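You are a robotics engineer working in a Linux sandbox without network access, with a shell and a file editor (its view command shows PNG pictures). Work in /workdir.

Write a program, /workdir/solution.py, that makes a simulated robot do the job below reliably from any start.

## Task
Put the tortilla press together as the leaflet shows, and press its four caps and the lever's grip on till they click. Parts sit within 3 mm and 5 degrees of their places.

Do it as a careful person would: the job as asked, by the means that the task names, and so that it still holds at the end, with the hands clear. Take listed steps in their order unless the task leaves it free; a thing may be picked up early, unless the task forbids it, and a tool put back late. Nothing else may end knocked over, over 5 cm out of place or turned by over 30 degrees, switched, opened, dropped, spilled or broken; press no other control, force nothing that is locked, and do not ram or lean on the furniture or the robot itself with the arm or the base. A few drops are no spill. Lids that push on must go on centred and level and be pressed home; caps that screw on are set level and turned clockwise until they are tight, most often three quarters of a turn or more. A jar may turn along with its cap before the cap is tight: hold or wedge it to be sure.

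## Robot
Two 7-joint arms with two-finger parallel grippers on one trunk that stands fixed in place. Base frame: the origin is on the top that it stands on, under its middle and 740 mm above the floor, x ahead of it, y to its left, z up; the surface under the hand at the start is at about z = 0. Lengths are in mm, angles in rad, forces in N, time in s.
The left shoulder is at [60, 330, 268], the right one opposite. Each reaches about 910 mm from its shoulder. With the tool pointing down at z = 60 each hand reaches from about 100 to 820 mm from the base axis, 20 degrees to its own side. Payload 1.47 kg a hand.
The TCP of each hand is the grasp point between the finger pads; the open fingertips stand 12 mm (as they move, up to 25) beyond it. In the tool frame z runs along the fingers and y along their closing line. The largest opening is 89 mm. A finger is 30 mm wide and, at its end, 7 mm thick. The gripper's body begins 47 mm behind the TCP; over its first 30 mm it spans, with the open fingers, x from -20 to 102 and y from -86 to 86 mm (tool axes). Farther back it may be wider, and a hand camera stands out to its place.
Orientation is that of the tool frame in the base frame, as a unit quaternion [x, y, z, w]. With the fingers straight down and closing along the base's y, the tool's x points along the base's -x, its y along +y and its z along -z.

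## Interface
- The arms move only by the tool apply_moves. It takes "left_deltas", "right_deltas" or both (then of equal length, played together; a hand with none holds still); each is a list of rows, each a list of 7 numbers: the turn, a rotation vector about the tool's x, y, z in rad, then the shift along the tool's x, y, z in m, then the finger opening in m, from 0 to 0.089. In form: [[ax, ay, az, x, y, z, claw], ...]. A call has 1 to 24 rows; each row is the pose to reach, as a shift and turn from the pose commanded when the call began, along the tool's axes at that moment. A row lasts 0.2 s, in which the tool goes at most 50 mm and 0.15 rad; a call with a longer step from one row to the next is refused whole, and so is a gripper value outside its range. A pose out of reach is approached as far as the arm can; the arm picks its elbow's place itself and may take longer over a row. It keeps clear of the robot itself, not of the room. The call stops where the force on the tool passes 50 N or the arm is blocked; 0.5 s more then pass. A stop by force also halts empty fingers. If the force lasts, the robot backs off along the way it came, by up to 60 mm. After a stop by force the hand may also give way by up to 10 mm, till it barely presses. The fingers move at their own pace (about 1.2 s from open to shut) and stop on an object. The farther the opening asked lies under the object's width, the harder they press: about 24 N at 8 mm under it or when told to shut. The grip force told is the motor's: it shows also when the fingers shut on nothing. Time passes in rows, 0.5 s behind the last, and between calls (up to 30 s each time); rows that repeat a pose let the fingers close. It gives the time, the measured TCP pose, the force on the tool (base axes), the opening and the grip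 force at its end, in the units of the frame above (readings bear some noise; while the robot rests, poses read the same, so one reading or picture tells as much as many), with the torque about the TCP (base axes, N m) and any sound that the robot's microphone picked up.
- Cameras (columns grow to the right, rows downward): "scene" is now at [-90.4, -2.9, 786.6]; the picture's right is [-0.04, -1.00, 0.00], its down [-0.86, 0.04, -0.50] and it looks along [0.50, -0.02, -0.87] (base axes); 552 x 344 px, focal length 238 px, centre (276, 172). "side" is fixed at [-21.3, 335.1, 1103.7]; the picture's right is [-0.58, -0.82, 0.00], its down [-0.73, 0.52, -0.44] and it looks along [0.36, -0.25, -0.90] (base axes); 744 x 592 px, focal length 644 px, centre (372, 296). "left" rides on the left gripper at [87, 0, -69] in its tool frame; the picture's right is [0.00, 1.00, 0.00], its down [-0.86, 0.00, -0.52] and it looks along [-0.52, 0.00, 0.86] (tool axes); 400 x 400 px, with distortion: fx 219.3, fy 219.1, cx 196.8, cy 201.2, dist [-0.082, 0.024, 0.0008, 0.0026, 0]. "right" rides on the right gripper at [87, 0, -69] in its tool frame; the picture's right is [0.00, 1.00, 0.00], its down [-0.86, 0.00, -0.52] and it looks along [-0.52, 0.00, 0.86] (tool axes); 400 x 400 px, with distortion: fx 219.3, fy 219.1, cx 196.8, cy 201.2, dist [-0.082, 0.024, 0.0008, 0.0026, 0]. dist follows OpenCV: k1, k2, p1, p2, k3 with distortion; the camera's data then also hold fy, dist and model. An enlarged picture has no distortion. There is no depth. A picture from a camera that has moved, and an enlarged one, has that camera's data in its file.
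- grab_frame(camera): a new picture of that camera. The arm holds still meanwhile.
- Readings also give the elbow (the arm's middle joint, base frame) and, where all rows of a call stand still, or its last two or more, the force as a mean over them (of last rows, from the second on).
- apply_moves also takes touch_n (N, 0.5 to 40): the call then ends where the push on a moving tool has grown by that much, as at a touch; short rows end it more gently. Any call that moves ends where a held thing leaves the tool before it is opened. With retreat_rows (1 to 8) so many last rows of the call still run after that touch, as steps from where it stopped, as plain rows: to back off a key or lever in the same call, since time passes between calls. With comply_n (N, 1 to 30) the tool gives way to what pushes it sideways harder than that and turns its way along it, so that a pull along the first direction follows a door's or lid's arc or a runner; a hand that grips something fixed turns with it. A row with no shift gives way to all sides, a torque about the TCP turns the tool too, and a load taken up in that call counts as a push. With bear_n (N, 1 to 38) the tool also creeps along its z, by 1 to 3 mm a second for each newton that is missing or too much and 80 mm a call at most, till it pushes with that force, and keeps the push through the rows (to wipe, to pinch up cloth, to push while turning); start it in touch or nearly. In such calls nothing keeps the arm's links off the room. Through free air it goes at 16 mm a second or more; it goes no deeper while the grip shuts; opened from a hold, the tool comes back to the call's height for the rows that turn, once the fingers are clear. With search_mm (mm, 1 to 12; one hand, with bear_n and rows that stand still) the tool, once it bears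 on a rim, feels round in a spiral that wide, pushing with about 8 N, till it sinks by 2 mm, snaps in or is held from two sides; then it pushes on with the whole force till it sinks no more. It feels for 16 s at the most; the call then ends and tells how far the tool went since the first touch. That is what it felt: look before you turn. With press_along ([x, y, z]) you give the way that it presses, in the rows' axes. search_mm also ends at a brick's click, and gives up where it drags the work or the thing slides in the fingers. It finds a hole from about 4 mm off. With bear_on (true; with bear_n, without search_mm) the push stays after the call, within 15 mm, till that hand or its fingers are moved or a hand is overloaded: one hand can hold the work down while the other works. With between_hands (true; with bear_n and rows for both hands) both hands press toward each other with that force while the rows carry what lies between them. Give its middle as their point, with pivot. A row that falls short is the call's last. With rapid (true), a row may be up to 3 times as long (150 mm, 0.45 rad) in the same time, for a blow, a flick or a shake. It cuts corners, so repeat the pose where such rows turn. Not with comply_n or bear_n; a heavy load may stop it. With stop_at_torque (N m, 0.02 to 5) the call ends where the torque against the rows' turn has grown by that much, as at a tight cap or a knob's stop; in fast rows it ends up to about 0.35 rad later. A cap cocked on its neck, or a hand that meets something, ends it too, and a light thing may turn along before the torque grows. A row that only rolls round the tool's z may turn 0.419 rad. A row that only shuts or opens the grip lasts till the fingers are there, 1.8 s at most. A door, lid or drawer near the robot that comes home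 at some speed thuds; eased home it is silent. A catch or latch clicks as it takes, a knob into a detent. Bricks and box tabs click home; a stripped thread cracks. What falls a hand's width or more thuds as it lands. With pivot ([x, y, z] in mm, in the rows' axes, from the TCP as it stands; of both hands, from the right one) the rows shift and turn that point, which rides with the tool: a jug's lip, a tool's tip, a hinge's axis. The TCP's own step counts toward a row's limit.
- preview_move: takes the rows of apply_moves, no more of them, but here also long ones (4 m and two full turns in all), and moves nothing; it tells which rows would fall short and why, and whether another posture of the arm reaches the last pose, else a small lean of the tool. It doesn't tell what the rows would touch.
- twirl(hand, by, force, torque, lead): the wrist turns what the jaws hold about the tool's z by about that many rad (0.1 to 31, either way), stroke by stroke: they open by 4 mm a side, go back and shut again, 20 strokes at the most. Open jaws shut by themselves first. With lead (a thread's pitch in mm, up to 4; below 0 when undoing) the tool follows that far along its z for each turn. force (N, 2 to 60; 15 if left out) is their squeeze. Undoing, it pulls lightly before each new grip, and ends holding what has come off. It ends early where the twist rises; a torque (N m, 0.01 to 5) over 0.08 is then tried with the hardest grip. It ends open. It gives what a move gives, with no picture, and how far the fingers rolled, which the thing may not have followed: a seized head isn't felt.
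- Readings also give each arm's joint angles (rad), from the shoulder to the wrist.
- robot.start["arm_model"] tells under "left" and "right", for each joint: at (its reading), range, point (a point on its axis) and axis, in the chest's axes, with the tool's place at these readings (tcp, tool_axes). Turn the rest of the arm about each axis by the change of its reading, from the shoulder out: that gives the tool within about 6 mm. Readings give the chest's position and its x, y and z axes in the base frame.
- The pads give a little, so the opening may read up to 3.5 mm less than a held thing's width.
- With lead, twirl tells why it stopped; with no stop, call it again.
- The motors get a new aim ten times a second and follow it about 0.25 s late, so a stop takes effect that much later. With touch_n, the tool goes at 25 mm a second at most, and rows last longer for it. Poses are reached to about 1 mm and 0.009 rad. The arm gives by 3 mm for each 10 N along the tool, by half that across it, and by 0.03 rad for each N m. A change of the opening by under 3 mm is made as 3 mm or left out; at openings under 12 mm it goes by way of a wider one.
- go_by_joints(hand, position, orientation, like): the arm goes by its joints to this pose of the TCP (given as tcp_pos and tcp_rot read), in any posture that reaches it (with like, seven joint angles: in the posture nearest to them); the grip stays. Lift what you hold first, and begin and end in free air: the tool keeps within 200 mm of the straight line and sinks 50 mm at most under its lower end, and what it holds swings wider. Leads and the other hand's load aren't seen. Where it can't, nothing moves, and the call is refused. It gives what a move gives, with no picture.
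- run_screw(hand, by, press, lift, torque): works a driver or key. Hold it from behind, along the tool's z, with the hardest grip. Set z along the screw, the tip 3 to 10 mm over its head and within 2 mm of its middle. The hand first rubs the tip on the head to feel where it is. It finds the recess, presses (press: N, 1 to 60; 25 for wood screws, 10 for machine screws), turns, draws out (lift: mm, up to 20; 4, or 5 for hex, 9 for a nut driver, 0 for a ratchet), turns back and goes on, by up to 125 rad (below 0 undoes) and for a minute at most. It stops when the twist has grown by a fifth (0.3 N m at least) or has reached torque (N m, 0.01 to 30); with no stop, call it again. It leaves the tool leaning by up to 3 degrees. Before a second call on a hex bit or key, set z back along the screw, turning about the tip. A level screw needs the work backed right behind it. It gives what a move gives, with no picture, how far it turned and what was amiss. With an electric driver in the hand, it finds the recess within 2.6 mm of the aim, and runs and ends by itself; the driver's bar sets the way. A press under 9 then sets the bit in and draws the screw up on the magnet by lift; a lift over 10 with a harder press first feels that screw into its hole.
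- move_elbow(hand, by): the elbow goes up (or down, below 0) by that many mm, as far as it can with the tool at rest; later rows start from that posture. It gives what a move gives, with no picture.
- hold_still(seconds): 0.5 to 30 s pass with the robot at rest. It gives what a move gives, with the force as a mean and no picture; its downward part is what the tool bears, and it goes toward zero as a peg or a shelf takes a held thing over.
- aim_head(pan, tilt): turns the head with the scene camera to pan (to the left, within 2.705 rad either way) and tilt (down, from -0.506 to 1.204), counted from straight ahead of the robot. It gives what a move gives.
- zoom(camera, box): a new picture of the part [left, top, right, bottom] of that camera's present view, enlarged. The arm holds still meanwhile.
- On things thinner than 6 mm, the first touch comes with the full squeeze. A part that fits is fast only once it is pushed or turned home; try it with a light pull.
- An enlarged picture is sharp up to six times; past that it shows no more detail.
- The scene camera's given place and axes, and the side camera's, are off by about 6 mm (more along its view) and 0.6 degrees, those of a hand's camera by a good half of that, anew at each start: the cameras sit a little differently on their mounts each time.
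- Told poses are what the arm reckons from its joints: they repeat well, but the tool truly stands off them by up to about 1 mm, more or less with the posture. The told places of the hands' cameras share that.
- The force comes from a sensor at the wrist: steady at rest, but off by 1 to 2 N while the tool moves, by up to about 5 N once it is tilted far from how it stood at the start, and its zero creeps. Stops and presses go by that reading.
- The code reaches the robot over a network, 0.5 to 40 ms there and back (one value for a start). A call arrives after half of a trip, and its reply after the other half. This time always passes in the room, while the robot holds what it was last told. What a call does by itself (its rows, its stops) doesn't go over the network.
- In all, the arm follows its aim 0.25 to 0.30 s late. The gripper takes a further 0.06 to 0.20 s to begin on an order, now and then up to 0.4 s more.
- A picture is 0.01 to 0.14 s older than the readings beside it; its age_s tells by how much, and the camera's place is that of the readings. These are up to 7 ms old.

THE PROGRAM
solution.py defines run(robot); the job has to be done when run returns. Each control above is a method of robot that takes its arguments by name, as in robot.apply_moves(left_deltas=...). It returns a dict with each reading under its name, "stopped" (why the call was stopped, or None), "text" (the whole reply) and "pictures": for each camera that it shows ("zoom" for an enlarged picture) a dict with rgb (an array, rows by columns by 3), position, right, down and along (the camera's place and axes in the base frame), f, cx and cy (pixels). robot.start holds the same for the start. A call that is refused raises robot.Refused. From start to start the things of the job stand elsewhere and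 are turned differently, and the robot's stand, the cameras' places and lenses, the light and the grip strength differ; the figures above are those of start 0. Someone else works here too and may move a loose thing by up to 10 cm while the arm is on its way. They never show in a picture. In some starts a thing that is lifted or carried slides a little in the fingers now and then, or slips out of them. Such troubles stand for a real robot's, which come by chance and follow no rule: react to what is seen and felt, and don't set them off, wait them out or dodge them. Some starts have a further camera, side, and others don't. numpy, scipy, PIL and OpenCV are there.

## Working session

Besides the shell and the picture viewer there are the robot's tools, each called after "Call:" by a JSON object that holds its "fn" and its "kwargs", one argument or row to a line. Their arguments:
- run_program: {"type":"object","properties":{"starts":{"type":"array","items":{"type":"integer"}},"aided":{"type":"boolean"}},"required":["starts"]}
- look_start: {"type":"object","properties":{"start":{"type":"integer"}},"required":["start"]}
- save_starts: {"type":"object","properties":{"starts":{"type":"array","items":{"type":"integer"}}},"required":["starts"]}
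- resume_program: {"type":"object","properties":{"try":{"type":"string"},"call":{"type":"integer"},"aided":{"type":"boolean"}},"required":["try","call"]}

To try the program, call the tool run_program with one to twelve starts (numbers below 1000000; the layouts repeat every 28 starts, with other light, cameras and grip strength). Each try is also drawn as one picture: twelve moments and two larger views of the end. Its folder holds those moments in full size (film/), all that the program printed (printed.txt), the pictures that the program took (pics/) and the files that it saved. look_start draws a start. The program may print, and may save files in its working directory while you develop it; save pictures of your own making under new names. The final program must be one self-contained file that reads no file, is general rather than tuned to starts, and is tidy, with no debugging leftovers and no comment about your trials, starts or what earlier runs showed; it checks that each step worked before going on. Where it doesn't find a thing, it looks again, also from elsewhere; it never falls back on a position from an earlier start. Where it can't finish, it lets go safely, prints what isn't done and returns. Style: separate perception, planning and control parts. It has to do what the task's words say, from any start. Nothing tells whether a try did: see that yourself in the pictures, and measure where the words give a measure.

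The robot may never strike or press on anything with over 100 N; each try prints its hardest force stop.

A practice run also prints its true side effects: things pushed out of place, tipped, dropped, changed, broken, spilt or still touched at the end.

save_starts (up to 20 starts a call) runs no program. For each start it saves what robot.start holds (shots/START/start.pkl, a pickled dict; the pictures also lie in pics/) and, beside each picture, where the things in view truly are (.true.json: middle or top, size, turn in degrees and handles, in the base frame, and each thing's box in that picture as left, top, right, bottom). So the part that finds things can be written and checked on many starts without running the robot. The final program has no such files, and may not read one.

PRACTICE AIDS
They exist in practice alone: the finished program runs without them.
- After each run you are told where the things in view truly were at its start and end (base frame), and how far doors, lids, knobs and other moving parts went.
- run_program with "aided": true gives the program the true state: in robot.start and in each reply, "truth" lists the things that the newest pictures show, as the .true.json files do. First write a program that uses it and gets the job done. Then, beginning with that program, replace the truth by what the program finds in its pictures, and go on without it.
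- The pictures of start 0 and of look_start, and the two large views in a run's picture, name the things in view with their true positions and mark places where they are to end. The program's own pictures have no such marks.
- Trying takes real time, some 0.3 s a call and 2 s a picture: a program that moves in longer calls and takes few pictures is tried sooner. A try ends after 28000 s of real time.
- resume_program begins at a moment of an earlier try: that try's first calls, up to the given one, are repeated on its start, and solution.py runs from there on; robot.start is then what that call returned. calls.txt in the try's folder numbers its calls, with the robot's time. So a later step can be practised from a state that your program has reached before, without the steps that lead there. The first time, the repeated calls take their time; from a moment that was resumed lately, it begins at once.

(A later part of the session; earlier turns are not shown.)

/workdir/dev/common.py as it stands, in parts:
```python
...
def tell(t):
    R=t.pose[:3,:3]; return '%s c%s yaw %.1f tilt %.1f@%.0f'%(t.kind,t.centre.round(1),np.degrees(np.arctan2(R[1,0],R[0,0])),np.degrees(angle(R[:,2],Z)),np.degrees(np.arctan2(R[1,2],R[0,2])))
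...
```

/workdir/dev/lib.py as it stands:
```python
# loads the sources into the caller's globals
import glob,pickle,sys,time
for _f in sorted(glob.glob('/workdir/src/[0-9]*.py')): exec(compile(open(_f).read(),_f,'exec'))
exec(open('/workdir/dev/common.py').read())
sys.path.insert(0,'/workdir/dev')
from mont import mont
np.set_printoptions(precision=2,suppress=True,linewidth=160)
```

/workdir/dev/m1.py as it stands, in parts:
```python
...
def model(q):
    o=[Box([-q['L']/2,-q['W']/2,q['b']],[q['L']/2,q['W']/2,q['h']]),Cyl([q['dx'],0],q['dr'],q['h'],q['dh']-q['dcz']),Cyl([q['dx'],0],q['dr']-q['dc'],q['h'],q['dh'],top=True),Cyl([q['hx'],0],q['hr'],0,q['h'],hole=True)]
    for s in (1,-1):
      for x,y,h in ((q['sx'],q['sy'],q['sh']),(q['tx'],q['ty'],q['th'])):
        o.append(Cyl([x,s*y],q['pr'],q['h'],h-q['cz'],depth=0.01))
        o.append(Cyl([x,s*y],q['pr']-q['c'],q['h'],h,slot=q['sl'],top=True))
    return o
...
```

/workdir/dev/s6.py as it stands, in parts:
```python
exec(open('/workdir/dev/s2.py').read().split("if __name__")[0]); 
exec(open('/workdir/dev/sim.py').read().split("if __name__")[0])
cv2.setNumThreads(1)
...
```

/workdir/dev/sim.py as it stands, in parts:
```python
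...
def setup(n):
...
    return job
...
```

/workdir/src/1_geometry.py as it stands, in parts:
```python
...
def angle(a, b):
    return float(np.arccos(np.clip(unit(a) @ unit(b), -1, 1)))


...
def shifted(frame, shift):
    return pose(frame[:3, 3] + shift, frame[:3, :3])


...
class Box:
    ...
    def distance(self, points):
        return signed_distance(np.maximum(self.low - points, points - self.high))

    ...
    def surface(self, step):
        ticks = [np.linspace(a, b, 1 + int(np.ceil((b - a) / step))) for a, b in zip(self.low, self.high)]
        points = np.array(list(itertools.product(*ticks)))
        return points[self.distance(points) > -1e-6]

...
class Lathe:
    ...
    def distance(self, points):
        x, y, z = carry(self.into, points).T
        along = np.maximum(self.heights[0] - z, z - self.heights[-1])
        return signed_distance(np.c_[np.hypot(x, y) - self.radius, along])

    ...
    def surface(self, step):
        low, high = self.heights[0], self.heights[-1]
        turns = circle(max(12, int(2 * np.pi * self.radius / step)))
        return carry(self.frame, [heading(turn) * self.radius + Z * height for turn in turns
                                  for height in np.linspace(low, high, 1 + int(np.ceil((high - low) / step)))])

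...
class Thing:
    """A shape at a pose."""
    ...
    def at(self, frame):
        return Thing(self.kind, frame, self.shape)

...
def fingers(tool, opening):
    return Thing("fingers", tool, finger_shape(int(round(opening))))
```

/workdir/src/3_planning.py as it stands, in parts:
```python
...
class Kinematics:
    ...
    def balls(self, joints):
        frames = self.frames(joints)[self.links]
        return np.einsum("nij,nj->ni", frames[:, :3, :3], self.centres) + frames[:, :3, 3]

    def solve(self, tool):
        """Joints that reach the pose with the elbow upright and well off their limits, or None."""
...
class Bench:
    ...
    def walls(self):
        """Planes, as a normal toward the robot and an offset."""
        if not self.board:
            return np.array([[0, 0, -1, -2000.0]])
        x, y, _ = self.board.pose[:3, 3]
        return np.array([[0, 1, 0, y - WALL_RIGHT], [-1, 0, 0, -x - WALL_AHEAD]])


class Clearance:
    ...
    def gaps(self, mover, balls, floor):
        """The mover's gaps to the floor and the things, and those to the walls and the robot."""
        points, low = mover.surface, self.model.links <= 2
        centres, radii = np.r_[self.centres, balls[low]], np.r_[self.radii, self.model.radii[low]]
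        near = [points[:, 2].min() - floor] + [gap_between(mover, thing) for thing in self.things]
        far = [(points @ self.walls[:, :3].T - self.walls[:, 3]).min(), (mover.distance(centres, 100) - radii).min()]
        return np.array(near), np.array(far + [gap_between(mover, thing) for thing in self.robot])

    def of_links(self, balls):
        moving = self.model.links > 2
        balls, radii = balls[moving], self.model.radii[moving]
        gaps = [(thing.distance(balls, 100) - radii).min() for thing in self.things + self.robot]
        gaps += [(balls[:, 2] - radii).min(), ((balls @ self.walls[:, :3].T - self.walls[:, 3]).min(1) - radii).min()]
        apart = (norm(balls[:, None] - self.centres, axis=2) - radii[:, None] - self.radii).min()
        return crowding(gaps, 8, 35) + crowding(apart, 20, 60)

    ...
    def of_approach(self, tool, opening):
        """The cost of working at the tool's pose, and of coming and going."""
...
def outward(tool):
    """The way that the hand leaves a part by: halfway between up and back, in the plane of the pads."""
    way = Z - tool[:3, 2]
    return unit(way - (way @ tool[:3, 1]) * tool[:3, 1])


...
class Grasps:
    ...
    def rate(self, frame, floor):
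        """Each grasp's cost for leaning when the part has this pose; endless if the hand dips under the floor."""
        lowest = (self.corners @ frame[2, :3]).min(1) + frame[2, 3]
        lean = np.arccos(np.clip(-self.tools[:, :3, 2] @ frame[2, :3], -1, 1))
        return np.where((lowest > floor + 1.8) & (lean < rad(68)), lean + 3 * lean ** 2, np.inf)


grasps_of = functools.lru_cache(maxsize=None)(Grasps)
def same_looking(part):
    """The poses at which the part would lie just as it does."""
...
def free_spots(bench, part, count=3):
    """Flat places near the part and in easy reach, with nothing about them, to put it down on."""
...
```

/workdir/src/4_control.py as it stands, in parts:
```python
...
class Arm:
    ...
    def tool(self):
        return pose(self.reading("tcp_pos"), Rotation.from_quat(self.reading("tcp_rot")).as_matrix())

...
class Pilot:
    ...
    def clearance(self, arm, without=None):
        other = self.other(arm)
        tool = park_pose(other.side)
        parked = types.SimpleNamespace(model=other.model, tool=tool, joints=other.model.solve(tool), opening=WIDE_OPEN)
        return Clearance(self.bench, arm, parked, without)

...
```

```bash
                  for frame in resting_goal(part, turn, spot).poses]
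        place = plan_placing(self.pilot.clearance(arm), arm.side, arm.held, frames, self.barred)
        if place is None:
            raise Setback(f"there is no place to put the {part.kind} down")
        return self.set_down(arm, place)

    def press(self, arm, step, part):
        """Presses the part down with the tips of the shut fingers."""
        up, top = part.axis, carry(part.pose, Z * part.shape.high[2])
        upright = rot(swing(arm.aim[:3, 2], -up)) @ arm.aim[:3, :3]
        tools = [pose(top + fingertip(0) * up, rot(up * turn) @ upright) for turn in sorted(circle(12) - np.pi, key=abs)]
        clearance = self.pilot.clearance(arm, part)
        target = next((tool for tool in tools if not is_barred(self.barred, arm.side, tool)
                       and clearance.of_approach(tool, 0) < 4), None)
        if target is None:
            raise Setback(f"the {arm.side} hand cannot press the {part.kind}")
        arm.grip(0)
        if not arm.is_at(shifted(target, 40 * up), 30, 0.15):
            self.go_near(arm, target, 30 * up)
        arm.settle(shifted(target, (step.entry + 2) * up))
        zero = arm.reading("force")
        touched = arm.feel_along(-(step.entry + 7) * up, 2, 3)
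        note("touch", touched, (arm.tool[:3, 3] - target[:3, 3]) @ up)
        if touched:
            arm.bear(-up, step.push, zero)
        arm.glide(shifted(target, 35 * up), 8)

    def back_off(self):
        """After a setback: opens fingers that have lost their part, and lifts hands that are low."""
        for arm in self.pilot.arms.values():
            if arm.held and not arm.holds():
                arm.held = None
                arm.grip(arm.opening + RELEASE)
            if arm.tool[2, 3] < 180:
                arm.move(shifted(arm.aim, 45 * (Z if arm.held else outward(arm.aim))), 10)


class Job:
    """Puts the press together, one step after the other."""

    def __init__(self, robot):
        self.link, self.bench = Link(robot), Bench()
        self.pilot = Pilot(self.link, self.bench)
        self.scout, self.hands = Scout(self.link, self.bench, self.pilot), Hands(self.bench, self.pilot)
        self.surveyed, self.faults = False, []
        self.arm = self.pilot.arms["right"]     # the arm that worked last
        self.clicks = self.presses = 0          # heard before, and made since, the present part was picked up

    def holder(self):
        return next((arm for arm in self.pilot.arms.values() if arm.held), None)

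    def wanted(self):
        """How many parts of each kind should lie loose."""
        kinds = collections.Counter(step.kind for step in STEPS if step.name not in self.bench.fitted)
        return kinds - collections.Counter(arm.held.kind for arm in self.pilot.arms.values() if arm.held)

    def anchor(self, step):
        return self.bench.on_base(self.bench.fitted[step.anchor]) if step.anchor else self.bench.base

    def seat(self, step):
        return self.anchor(step).pose @ pose(step.seat)

    def goal(self, step):
        seat = self.seat(step)
        turns = circle(12 if step.kind in ROUND else 2 if step.kind == "block" else 1)
        return Goal([shifted(seat, step.drop * Z) @ level(ORIGIN, turn) for turn in turns], seat[2, 3] + step.floor)

    def plan(self, part, goals, **limits):
        clearances = {arm.side: self.pilot.clearance(arm, part) for arm in (self.arm, self.pilot.other(self.arm))}
        return plan_transfer(clearances, part, goals, self.hands.barred, **limits)

    def plan_move(self, part, turns):
        """A transfer to a free spot, with the part turned in the first of these ways that can be managed."""
        spots = free_spots(self.bench, part)
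        plans = (self.plan(part, [resting_goal(part, turn, spot) for turn in group for spot in spots]) for group in turns)
        return next(filter(None, plans), None)

    def plan_next(self, step, part):
        """The part to take next, how, and whether it then goes to its seat. A part that cannot go straight there
        is first stood on a free spot; one that cannot be taken at all is first rid of a neighbour."""
        transfer = self.plan(part, [self.goal(step)], most_lean=rad(step.lean))
        if transfer:
            return part, transfer, True
        upright, *others = resting_turns(part.kind)
        transfer = self.plan_move(part, [[upright], others[:2], others[2:]])
        if transfer:
            return part, transfer, False
        for neighbour in self.neighbours(part, 60):
            transfer = self.plan_move(neighbour, [resting_turns(neighbour.kind)])
            if transfer:
                return neighbour, transfer, False
        return None, None, False

    def neighbours(self, part, within):
        gaps = {thing: gap_between(thing, part) for thing in self.bench.loose if thing is not part}
        return sorted((thing for thing in gaps if gaps[thing] < within), key=gaps.get)

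    def deliver(self, arm, step, place=None):
        """Puts the held part on its seat, or else down again."""
        if place is None and arm.held.kind == step.kind:
            place = plan_placing(self.pilot.clearance(arm), arm.side, arm.held, self.goal(step).poses, self.hands.barred)
        part = None if place is None else self.hands.insert(arm, step, self.anchor(step), place)
        if part is None:
            self.hands.put_away(arm)
        elif step.push:
            self.press(step, part)

    def press(self, step, part):
        if self.link.clicks == self.clicks or not step.clicks:
            self.presses += 1
            self.hands.press(self.arm, step, part)

    def check(self, step, found):
        """Notes the part as fitted if it sits as it should; tells whether it lies over its seat at least."""
        part, anchor = found.thing, self.anchor(step)
        if misfit(part, self.seat(step))[0] > 8:
            return False
        seen = fit(anchor, found.views, leeway((3, 3, 0.5), (0.1, 0.1, 0.5)), self.bench.things(), each_view=FIXED)
        seat = (seen.thing if seen.share > 0.3 else anchor).pose @ pose(step.seat)
        aside, over, turn = misfit(part, seat)
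        clicked = self.link.clicks > self.clicks or not step.clicks
        note("check", seen, aside, over, np.degrees(turn), clicked, carry(inverse(seat), part.centre) - part.shape.centre)
        if aside < 3 and abs(over) < 2.5 and turn < rad(4.5) and (clicked or self.presses >= PRESSES):
            self.faults += [] if clicked else [f"{step.name}: it did not click"]
            shift = (carry(inverse(seat), part.centre) - part.shape.centre) * [1, 1, 0]
            self.bench.loose.remove(part)
            self.bench.fitted[step.name] = part.at(inverse(self.bench.base.pose) @ self.seat(step) @ pose(shift))
        return aside < 4 and -2.5 < over < step.entry - 2 and turn < rad(15)

    def advance(self, step):
        """Looks at how things stand, and does the next thing that the step needs."""
        if not self.surveyed:
            self.hands.back_off()
            self.scout.survey(self.wanted())
            self.surveyed = True
        if self.holder():
            self.arm = self.holder()
            return self.deliver(self.arm, step)
        guesses = [thing for thing in self.bench.loose if thing.kind == step.kind]
        if not guesses:
            raise Setback(f"the {step.kind} is not to be seen")
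        guess = min(guesses, key=lambda thing: norm(thing.centre - self.seat(step)[:3, 3]))
        if misfit(guess, self.seat(step))[0] > 8:
            transfer = self.plan_next(step, guess)[1]
            self.arm = self.pilot.arms[transfer.side if transfer else SIDES[bool(guess.centre[1] < 0)]]
        found = self.scout.examine(self.arm, guess)
        over_seat = self.check(step, found)
        if step.name in self.bench.fitted:
            return None
        if over_seat and step.push and self.presses < PRESSES:
            return self.press(step, found.thing)
        return self.fetch(step, found.thing)

    def fetch(self, step, part):
        for neighbour in self.neighbours(part, 30):
            if neighbour.kind not in ("leaf", "lever"):
                self.scout.examine(self.arm, neighbour)
        taken, transfer, straight = self.plan_next(step, part)
        if transfer and transfer.side != self.arm.side:
            self.arm = self.pilot.arms[transfer.side]
            again = self.scout.examine(self.arm, taken).thing
            taken, transfer, straight = self.plan_next(step, again if taken is part else part)
        note("plan", taken, transfer, straight)
        if not transfer:
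            self.hands.barred.clear()
            raise Setback(f"there is no way to take the {part.kind}")
        self.clicks, self.presses = self.link.clicks, 0
        self.arm = self.hands.pick(transfer, taken)
        if straight:
            self.deliver(self.arm, step, transfer.place)
        else:
            self.hands.set_down(self.arm, transfer.place)

    def accomplish(self, step):
        self.clicks, self.presses, reason = self.link.clicks, 0, "it does not sit as it should"
        for _ in range(ROUNDS):
            try:
                self.advance(step)
            except Setback as setback:
                note("SETBACK", setback)
                self.surveyed, reason = False, setback
            if step.name in self.bench.fitted:
                return True
        self.faults.append(f"{step.name}: {reason}")
        return False

    def withdraw(self):
        """Leaves the hands empty and clear of the work."""
        for _ in range(3):
            try:
                self.hands.back_off()
                if self.holder():
                    self.hands.put_away(self.holder())
                return self.pilot.park()
            except Setback as setback:
                note("withdraw", setback)
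        return None

    def do(self):
        for index, step in enumerate(STEPS):
            note("STEP", step.name)
            if not self.accomplish(step):
                self.faults += [f"{later.name}: not begun" for later in STEPS[index + 1:]]
                break
        self.withdraw()
        print("Not done: " + "; ".join(self.faults) if self.faults else "The press is put together.")


def run(robot):
    Job(robot).do()
E
mv src/5_job.py src/5_scout.py
python - <<'E'
p='/workdir/dev/hooks.py'; s=open(p).read()
i=s.index('def _aided_survey'); j=s.index('def run(robot)')
s=s[:i]+'''_hlook = Head.look
def _hsaving(self):
    w, t = _hlook(self); DEV['h'] = DEV.get('h', 0) + 1
    if SAVE: pickle.dump([dict(rgb=v.rgb.astype('u1'), position=v.eye, right=v.pose[:3,0], down=v.pose[:3,1], along=v.pose[:3,2], f=v.focal, cx=v.middle[0]+.5, cy=v.middle[1]+.5) for v in [w] + t], open('h%03d.pkl' % DEV['h'], 'wb'))
    return w, t
Head.look = _hsaving
_acc = Job.accomplish
def _saving_state(self, step):
    r = _acc(self, step); _dump(self); return r
def _dump(j):
    T = lambda t: (t.kind, t.pose)
    b = j.bench
    if b.base: pickle.dump(dict(base=T(b.base), board=T(b.board), fixed=[T(t) for t in b.fixed], loose=[T(t) for t in b.loose], fitted={k: T(t) for k, t in b.fitted.items()}, mounts={s: a.mount for s, a in j.pilot.arms.items()}, head=j.scout.head.correction, held={s: a.held and T(a.held) for s, a in j.pilot.arms.items()}, aim={s: a.aim for s, a in j.pilot.arms.items()}, claw={s: a.claw for s, a in j.pilot.arms.items()}, readings={k: v for k, v in j.link.readings.items() if k not in ('pictures', 'truth')}, barred=j.hands.barred), open('state%04d.pkl' % DEV.get('calls', 0), 'wb'))
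Job.accomplish = _saving_state
_pn = Job.plan_next
def _pn2(self, step, part):
    _dump(self); t0 = time.process_time(); r = _pn(self, step, part)
    if time.process_time() - t0 > 10: note('slow plan', time.process_time() - t0)
    return r
Job.plan_next = _pn2
'''+s[j:]
s=s.replace("    if AIDED_SURVEY: Job.survey = _aided_survey\n","")
s=s.replace("    if isinstance(w, Fit): return","    if isinstance(w, Fit) and w.thing is None: return 'NOTHING'\n    if isinstance(w, Fit): return")
s=s.replace("if isinstance(w, Fit) and SAVE:","if isinstance(w, Fit) and SAVE and w.thing:")
s=s.replace("def main(job): job.do()","def main(job): job.do(); note('END', job.faults, 'cpu', time.process_time())")
s=s.replace("line = 't%.0f c%d v%d ' %","line = 't%.0f c%d v%d ' %").replace("    if VERBOSE: print(line)","    if VERBOSE or words[0] == 'SETBACK': print(line[:150])")
open(p,'w').write(s)
E
python dev/build.py; cat > dev/sim.py <<'E'
# kinematic dry run of the planner on saved starts (no pictures)
exec(open('/workdir/dev/lib.py').read())
import json
def setup(n):
    d=pickle.load(open(f'/workdir/shots/{n}/start.pkl','rb'))
    class R: start=d; Refused=KeyError
    job=Job(R); rows=[l for l in open('/workdir/dev/tab.txt').read().split('--- ')[1:] if l.split()[0]==str(n)][0].split('\n')[1:]
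    import re
    b=job.bench; job.tilts=[]
    for l in rows:
        if not l.strip(): continue
        name=l[:18].strip(); v=[float(x) for x in re.findall(r'-?\d+\.?\d*',l[18:])]
        t=from_truth(dict(name=name,centre=v[:3],yaw=v[6])); t.tilt=v[7]
        if t.kind in ROUND and v[7]>80: t=t.at(turned(t.pose,t.pose[:3,1]*rad(v[7]),t.centre))
        if t.kind=='board': b.board=t
        elif t.kind=='leaflet': b.fixed.append(t)
        elif t.kind=='base': b.base=t
        else: b.loose.append(t)
    b.fixed.append(Thing('stands',b.board.pose))
    return job
def load_state(path):
    d=pickle.load(open(path,'rb'))
    class R: start=d['readings']; Refused=KeyError
    job=Job(R); b=job.bench; T=lambda x:x and Thing(*x)
    b.base,b.board,b.fixed,b.loose,b.fitted=T(d['base']),T(d['board']),list(map(T,d['fixed'])),list(map(T,d['loose'])),{k:T(v) for k,v in d['fitted'].items()}
    for s,a in job.pilot.arms.items(): a.mount,a.held,a.aim,a.claw=d['mounts'][s],T(d['held'][s]),d['aim'][s],d['claw'][s]
    job.hands.barred=d['barred']
    return job
def teleport(arm,tool,opening=None):
    r=arm.link.readings; s=arm.side; r[s+'_tcp_pos']=tool[:3,3]; r[s+'_tcp_rot']=Rotation.from_matrix(tool[:3,:3]).as_quat(); r[s+'_joint angles']=arm.model.solve(tool); arm.aim=tool
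    if opening is not None: r[s+'_grip_width']=opening
def hop(job,arm,goal,tag,out):
    if plan_route(job.pilot.clearance(arm),arm,goal) is None: out.append('NOROUTE-'+tag)
    teleport(arm,goal)
if __name__=='__main__':
  cv2.setNumThreads(1)
  for n in map(int,sys.argv[1:]):
    job=setup(n); b=job.bench; out=[]; t0=time.time()
    for step in STEPS:
      for k in range(5):
        gs=[t for t in b.loose if t.kind==step.kind]
        if not gs: out.append(step.kind+':missing'); break
        g=min(gs,key=lambda t:norm(t.centre-job.seat(step)[:3,3]))
        part,tr,st=job.plan_next(step,g)
        if not tr: out.append('%s:NONE%s'%(step.kind,g.centre[:2].round())); b.loose.remove(g); break
        out.append('%s%s%s%.0f/%.0f/%.0f'%(part.kind[:3],':' if st else '>',tr.side[0],tr.cost,np.degrees(angle(tr.pick[:3,2],-Z)),np.degrees(angle(tr.place[:3,2],-Z))))
        arm=job.arm=job.pilot.arms[tr.side]; teleport(arm,park_pose(arm.side),89)
        vp=plan_viewpoints(job.pilot.clearance(arm,part),part,(66,48))
        if len(vp)<2: out.append('NOVIEW')
        else: hop(job,arm,vp[0].tool,'view',out)
        teleport(arm,arm.aim,tr.opening); hop(job,arm,shifted(tr.pick,55*outward(tr.pick)),'pick',out)
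        b.loose.remove(part); arm.held=part.at(inverse(tr.pick)@tr.part.pose); teleport(arm,shifted(tr.pick,40*outward(tr.pick)),PADS[part.kind][0])
        hop(job,arm,shifted(tr.place,Z*(step.entry-step.drop+HOVER if st else 30)),'place',out)
        new=part.at(tr.place@arm.held.pose); arm.held=None
        if st: break
        b.loose.append(new)
      b.fitted[step.name]=Thing(step.kind,inverse(b.base.pose)@job.seat(step))
    print(n,' '.join(out),'%.0fs'%(time.time()-t0),flush=True)
E
export OMP_NUM_THREADS=1 OPENBLAS_NUM_THREADS=1
(timeout 500 python dev/sim.py 0 2 4 6 > /tmp/a.txt 2>&1 &  timeout 500 python dev/sim.py 8 12 17 19 > /tmp/b.txt 2>&1; wait; cat /tmp/a.txt /tmp/b.txt)
```

```text
1916 lines
0 pin:NONE[ 188. -326.] lea:r1/0/0 cap:r-0/0/0 cap:l-0/0/0 blo:r1/0/0 lev:l0/0/0 cap:l0/0/0 cap:l3/15/15 gri:r-0/0/0 18s
2 cap>r3/0/0 pin:NONE[ 82. -83.] lea:r-0/0/0 cap:l1/0/0 cap:r7/30/30 blo:r1/0/0 lev:l1/0/0 cap:l2/0/0 cap:r1/0/0 gri:l-0/0/0 17s
4 pin:NONE[ 157. -296.] lea:r-0/0/0 cap:r-0/0/0 cap:r-0/0/0 blo:r1/0/0 lev:r-0/0/0 cap:l7/30/30 cap:r6/30/30 gri:l0/0/0 45s
6 lev>r0/0/0 pin:NONE[ 180. -314.] lea:r-0/0/0 cap:r0/0/0 cap:l-0/0/0 blo:r1/0/0 lev:r0/0/0 cap:l1/0/0 cap:l7/30/30 gri>l15/30/60 gri:l-0/0/0 18s
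8 pin:r2/0/0 lea:r0/0/0 cap:r-0/0/0 cap:r0/0/0 blo:r1/0/0 lev:l0/0/0 cap:l2/0/0 cap:l1/0/0 gri:r0/0/0 11s
12 pin:NONE[ 204. -220.] lea:l-0/0/0 cap:r-0/0/0 cap:r6/30/30 blo:l1/0/0 lev:l0/0/0 cap:l1/0/0 cap:l3/0/0 gri>r11/30/60 gri:l-0/0/0 18s
17 pin:NONE[ 96. -39.] lea:l0/0/0 cap:r4/15/15 cap:l1/0/0 blo:r1/0/0 lev:l0/0/0 cap:l4/15/15 cap:l4/15/15 gri:l-1/0/0 14s
19 pin>l1/15/15 pin:r2/0/0 lea:r-0/0/0 cap>l1/0/0 cap:r1/0/0 cap:NONE[150. 155.] blo:r1/0/0 lev:l1/0/0 cap:r0/0/0 cap:r0/0/0 gri>r15/37/60 gri:r-0/0/0 18s
```

```bash
cd /workdir
cat > dev/t7.py <<'E'
exec(open('/workdir/dev/sim.py').read().split("if __name__")[0]); cv2.setNumThreads(1)
def why(c,tool,opening,held=None):
    q=c.model.solve(tool)
    if q is None: return 'IK'
    B=c.model.balls(q)
    if c.of_links(B)==np.inf:
        mv=c.model.links>2; b,r=B[mv],c.model.radii[mv]
        g={t.kind:(t.distance(b,100)-r).min() for t in c.things+c.robot}; g['wall']=((b@c.walls[:,:3].T-c.walls[:,3]).min(1)-r).min(); g['floor']=(b[:,2]-r).min()
        k=min(g,key=g.get); return 'L-'+(k if g[k]<8 else 'arm')
    for m,least in ((Thing('hand',tool),5),(fingers(tool,opening),1))+(((held.at(tool@held.pose),1),) if held else ()):
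        near,far=c.gaps(m,B,0)
        if near.min()<least: return m.kind[0]+'-'+(['floor']+[t.kind for t in c.things])[near.argmin()]
        if far.min()<10: return m.kind[0]+'-'+['wall','arms','mast','ohand','ofing'][far.argmin()]
    return None
def report(job,part):
    G=grasps_of(part.kind)
    for side,arm in job.pilot.arms.items():
        c=job.pilot.clearance(arm,part); cnt=collections.Counter(); ok=[]
        for fr in same_looking(part):
            cost=G.costs+G.rate(fr,part.surface[:,2].min()); o=np.argsort(cost); o=o[np.isfinite(cost[o])]
            seen=set()
            for i in o:
                T=fr@G.tools[i]; key=round(np.degrees(np.arctan2(G.tools[i][0,2],-G.tools[i][2,2])))
                if key in seen: continue
                seen.add(key)
                for d in (0,20,55,110):
                    w=why(c,shifted(T,d*outward(T)),G.width+7)
                    if w: cnt['%s@%d'%(w,d)]+=1; break
                else: ok.append((key,round(np.degrees(angle(T[:3,2],-Z))),round(c.of_approach(T,G.width+7),1)))
        print(side,cnt.most_common(7),'OK',sorted(ok,key=lambda o:o[1])[:8])
if __name__=='__main__':
    for n in map(int,sys.argv[2:]):
        job=setup(n); part=[t for t in job.bench.loose if t.kind==sys.argv[1]][0]; print(n,tell(part),np.round(free_spots(job.bench,part))); report(job,part)
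E
export OMP_NUM_THREADS=1 OPENBLAS_NUM_THREADS=1
(timeout 500 python dev/t7.py pin 0 4 6 > /tmp/a.txt 2>&1 &  timeout 500 python dev/t7.py pin 2 12 17 > /tmp/b.txt 2>&1; wait; cat /tmp/a.txt /tmp/b.txt | sed 's/np.float64//g' | tr -s ' ' | cut -c1-330)
```

```text
0 pin c[ 188. -326. 14.] yaw -86.0 tilt 0.0@0 [[ 312. -428. 0.]
 [ 452. -328. 0.]
 [ 472. -388. 0.]]
left [('IK@0', 52), ('L-arm@0', 48), ('L-mast@0', 9), ('f-board@0', 7), ('h-lever@0', 5), ('h-arms@0', 2), ('h-stands@0', 1)] OK [(-30, 30, 0.4), (-45, 45, 0.8), (-45, 45, 1.7)]
right [('IK@0', 114), ('h-floor@0', 3), ('f-board@0', 3), ('h-lever@0', 3), ('h-block@0', 2), ('h-board@0', 2)] OK [(30, 30, 0.6)]
4 pin c[ 157. -296. 14.] yaw -161.0 tilt 0.0@0 [[ 272. -528. 0.]
 [ 432. -428. 0.]
 [ 332. -548. 0.]]
left [('L-arm@0', 53), ('IK@0', 38), ('L-mast@0', 17), ('f-cap@0', 5), ('h-arms@0', 4), ('h-lever@0', 3), ('h-base@0', 2)] OK [(-45, 45, 1.5), (-45, 45, 2.4)]
right [('IK@0', 117), ('h-board@0', 3), ('h-floor@0', 2), ('h-stands@0', 2), ('h-base@0', 2), ('h-lever@0', 1), ('f-cap@0', 1)] OK []
6 pin c[ 180. -314. 15.] yaw -12.0 tilt 155.0@168 [[ 312. -418. 0.]
 [ 292. -478. 0.]
 [ 372. -418. 0.]]
left [] OK []
right [] OK []
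2 pin c[ 82. -83. 8.] yaw -83.7 tilt 90.0@-70 [[ 322. -398. 0.]
 [ 482. -78. 0.]
 [ 482. -18. 0.]]
left [('IK@0', 4), ('L-mast@0', 1), ('L-arm@0', 1)] OK []
right [('IK@0', 6)] OK []
12 pin c[ 204. -220. 8.] yaw -41.7 tilt 90.0@-40 [[ 312. -328. 0.]
 [ 372. -328. 0.]
 [ 432. -348. 0.]]
left [('f-board@0', 2), ('f-stands@0', 2), ('IK@0', 2)] OK []
right [('IK@0', 4), ('f-stands@0', 2)] OK []
17 pin c[ 96. -39. 14.] yaw 51.0 tilt 180.0@-129 [[ 381. -219. 0.]
 [ 361. -299. 0.]
 [ 321. -339. 0.]]
left [] OK []
right [] OK []
```

```bash
cd /workdir; wc -l src/*.py dev/*.py
```

```text
   323 src/1_geometry.py
   390 src/2_perception.py
   393 src/3_planning.py
   196 src/4_control.py
   164 src/5_scout.py
   355 src/6_job.py
    47 dev/armfit.py
    78 dev/base0.py
    16 dev/build.py
    17 dev/common.py
    17 dev/dry.py
   133 dev/fit0.py
    24 dev/gview.py
    66 dev/hooks.py
    23 dev/kin.py
     7 dev/lib.py
    21 dev/lib0.py
    17 dev/m1.py
    21 dev/m2.py
    12 dev/m3.py
    20 dev/mont.py
     7 dev/s1.py
    15 dev/s2.py
    22 dev/s3.py
    19 dev/s4.py
    28 dev/s5.py
    14 dev/s6.py
    58 dev/sim.py
    23 dev/t1.py
    10 dev/t2.py
    11 dev/t3.py
    19 dev/t4.py
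     8 dev/t5.py
    14 dev/t6.py
    33 dev/t7.py
    11 dev/tab.py
    22 dev/tri.py
    15 dev/walls.py
    16 dev/x1.py
    20 dev/x2.py
  2705 total
```

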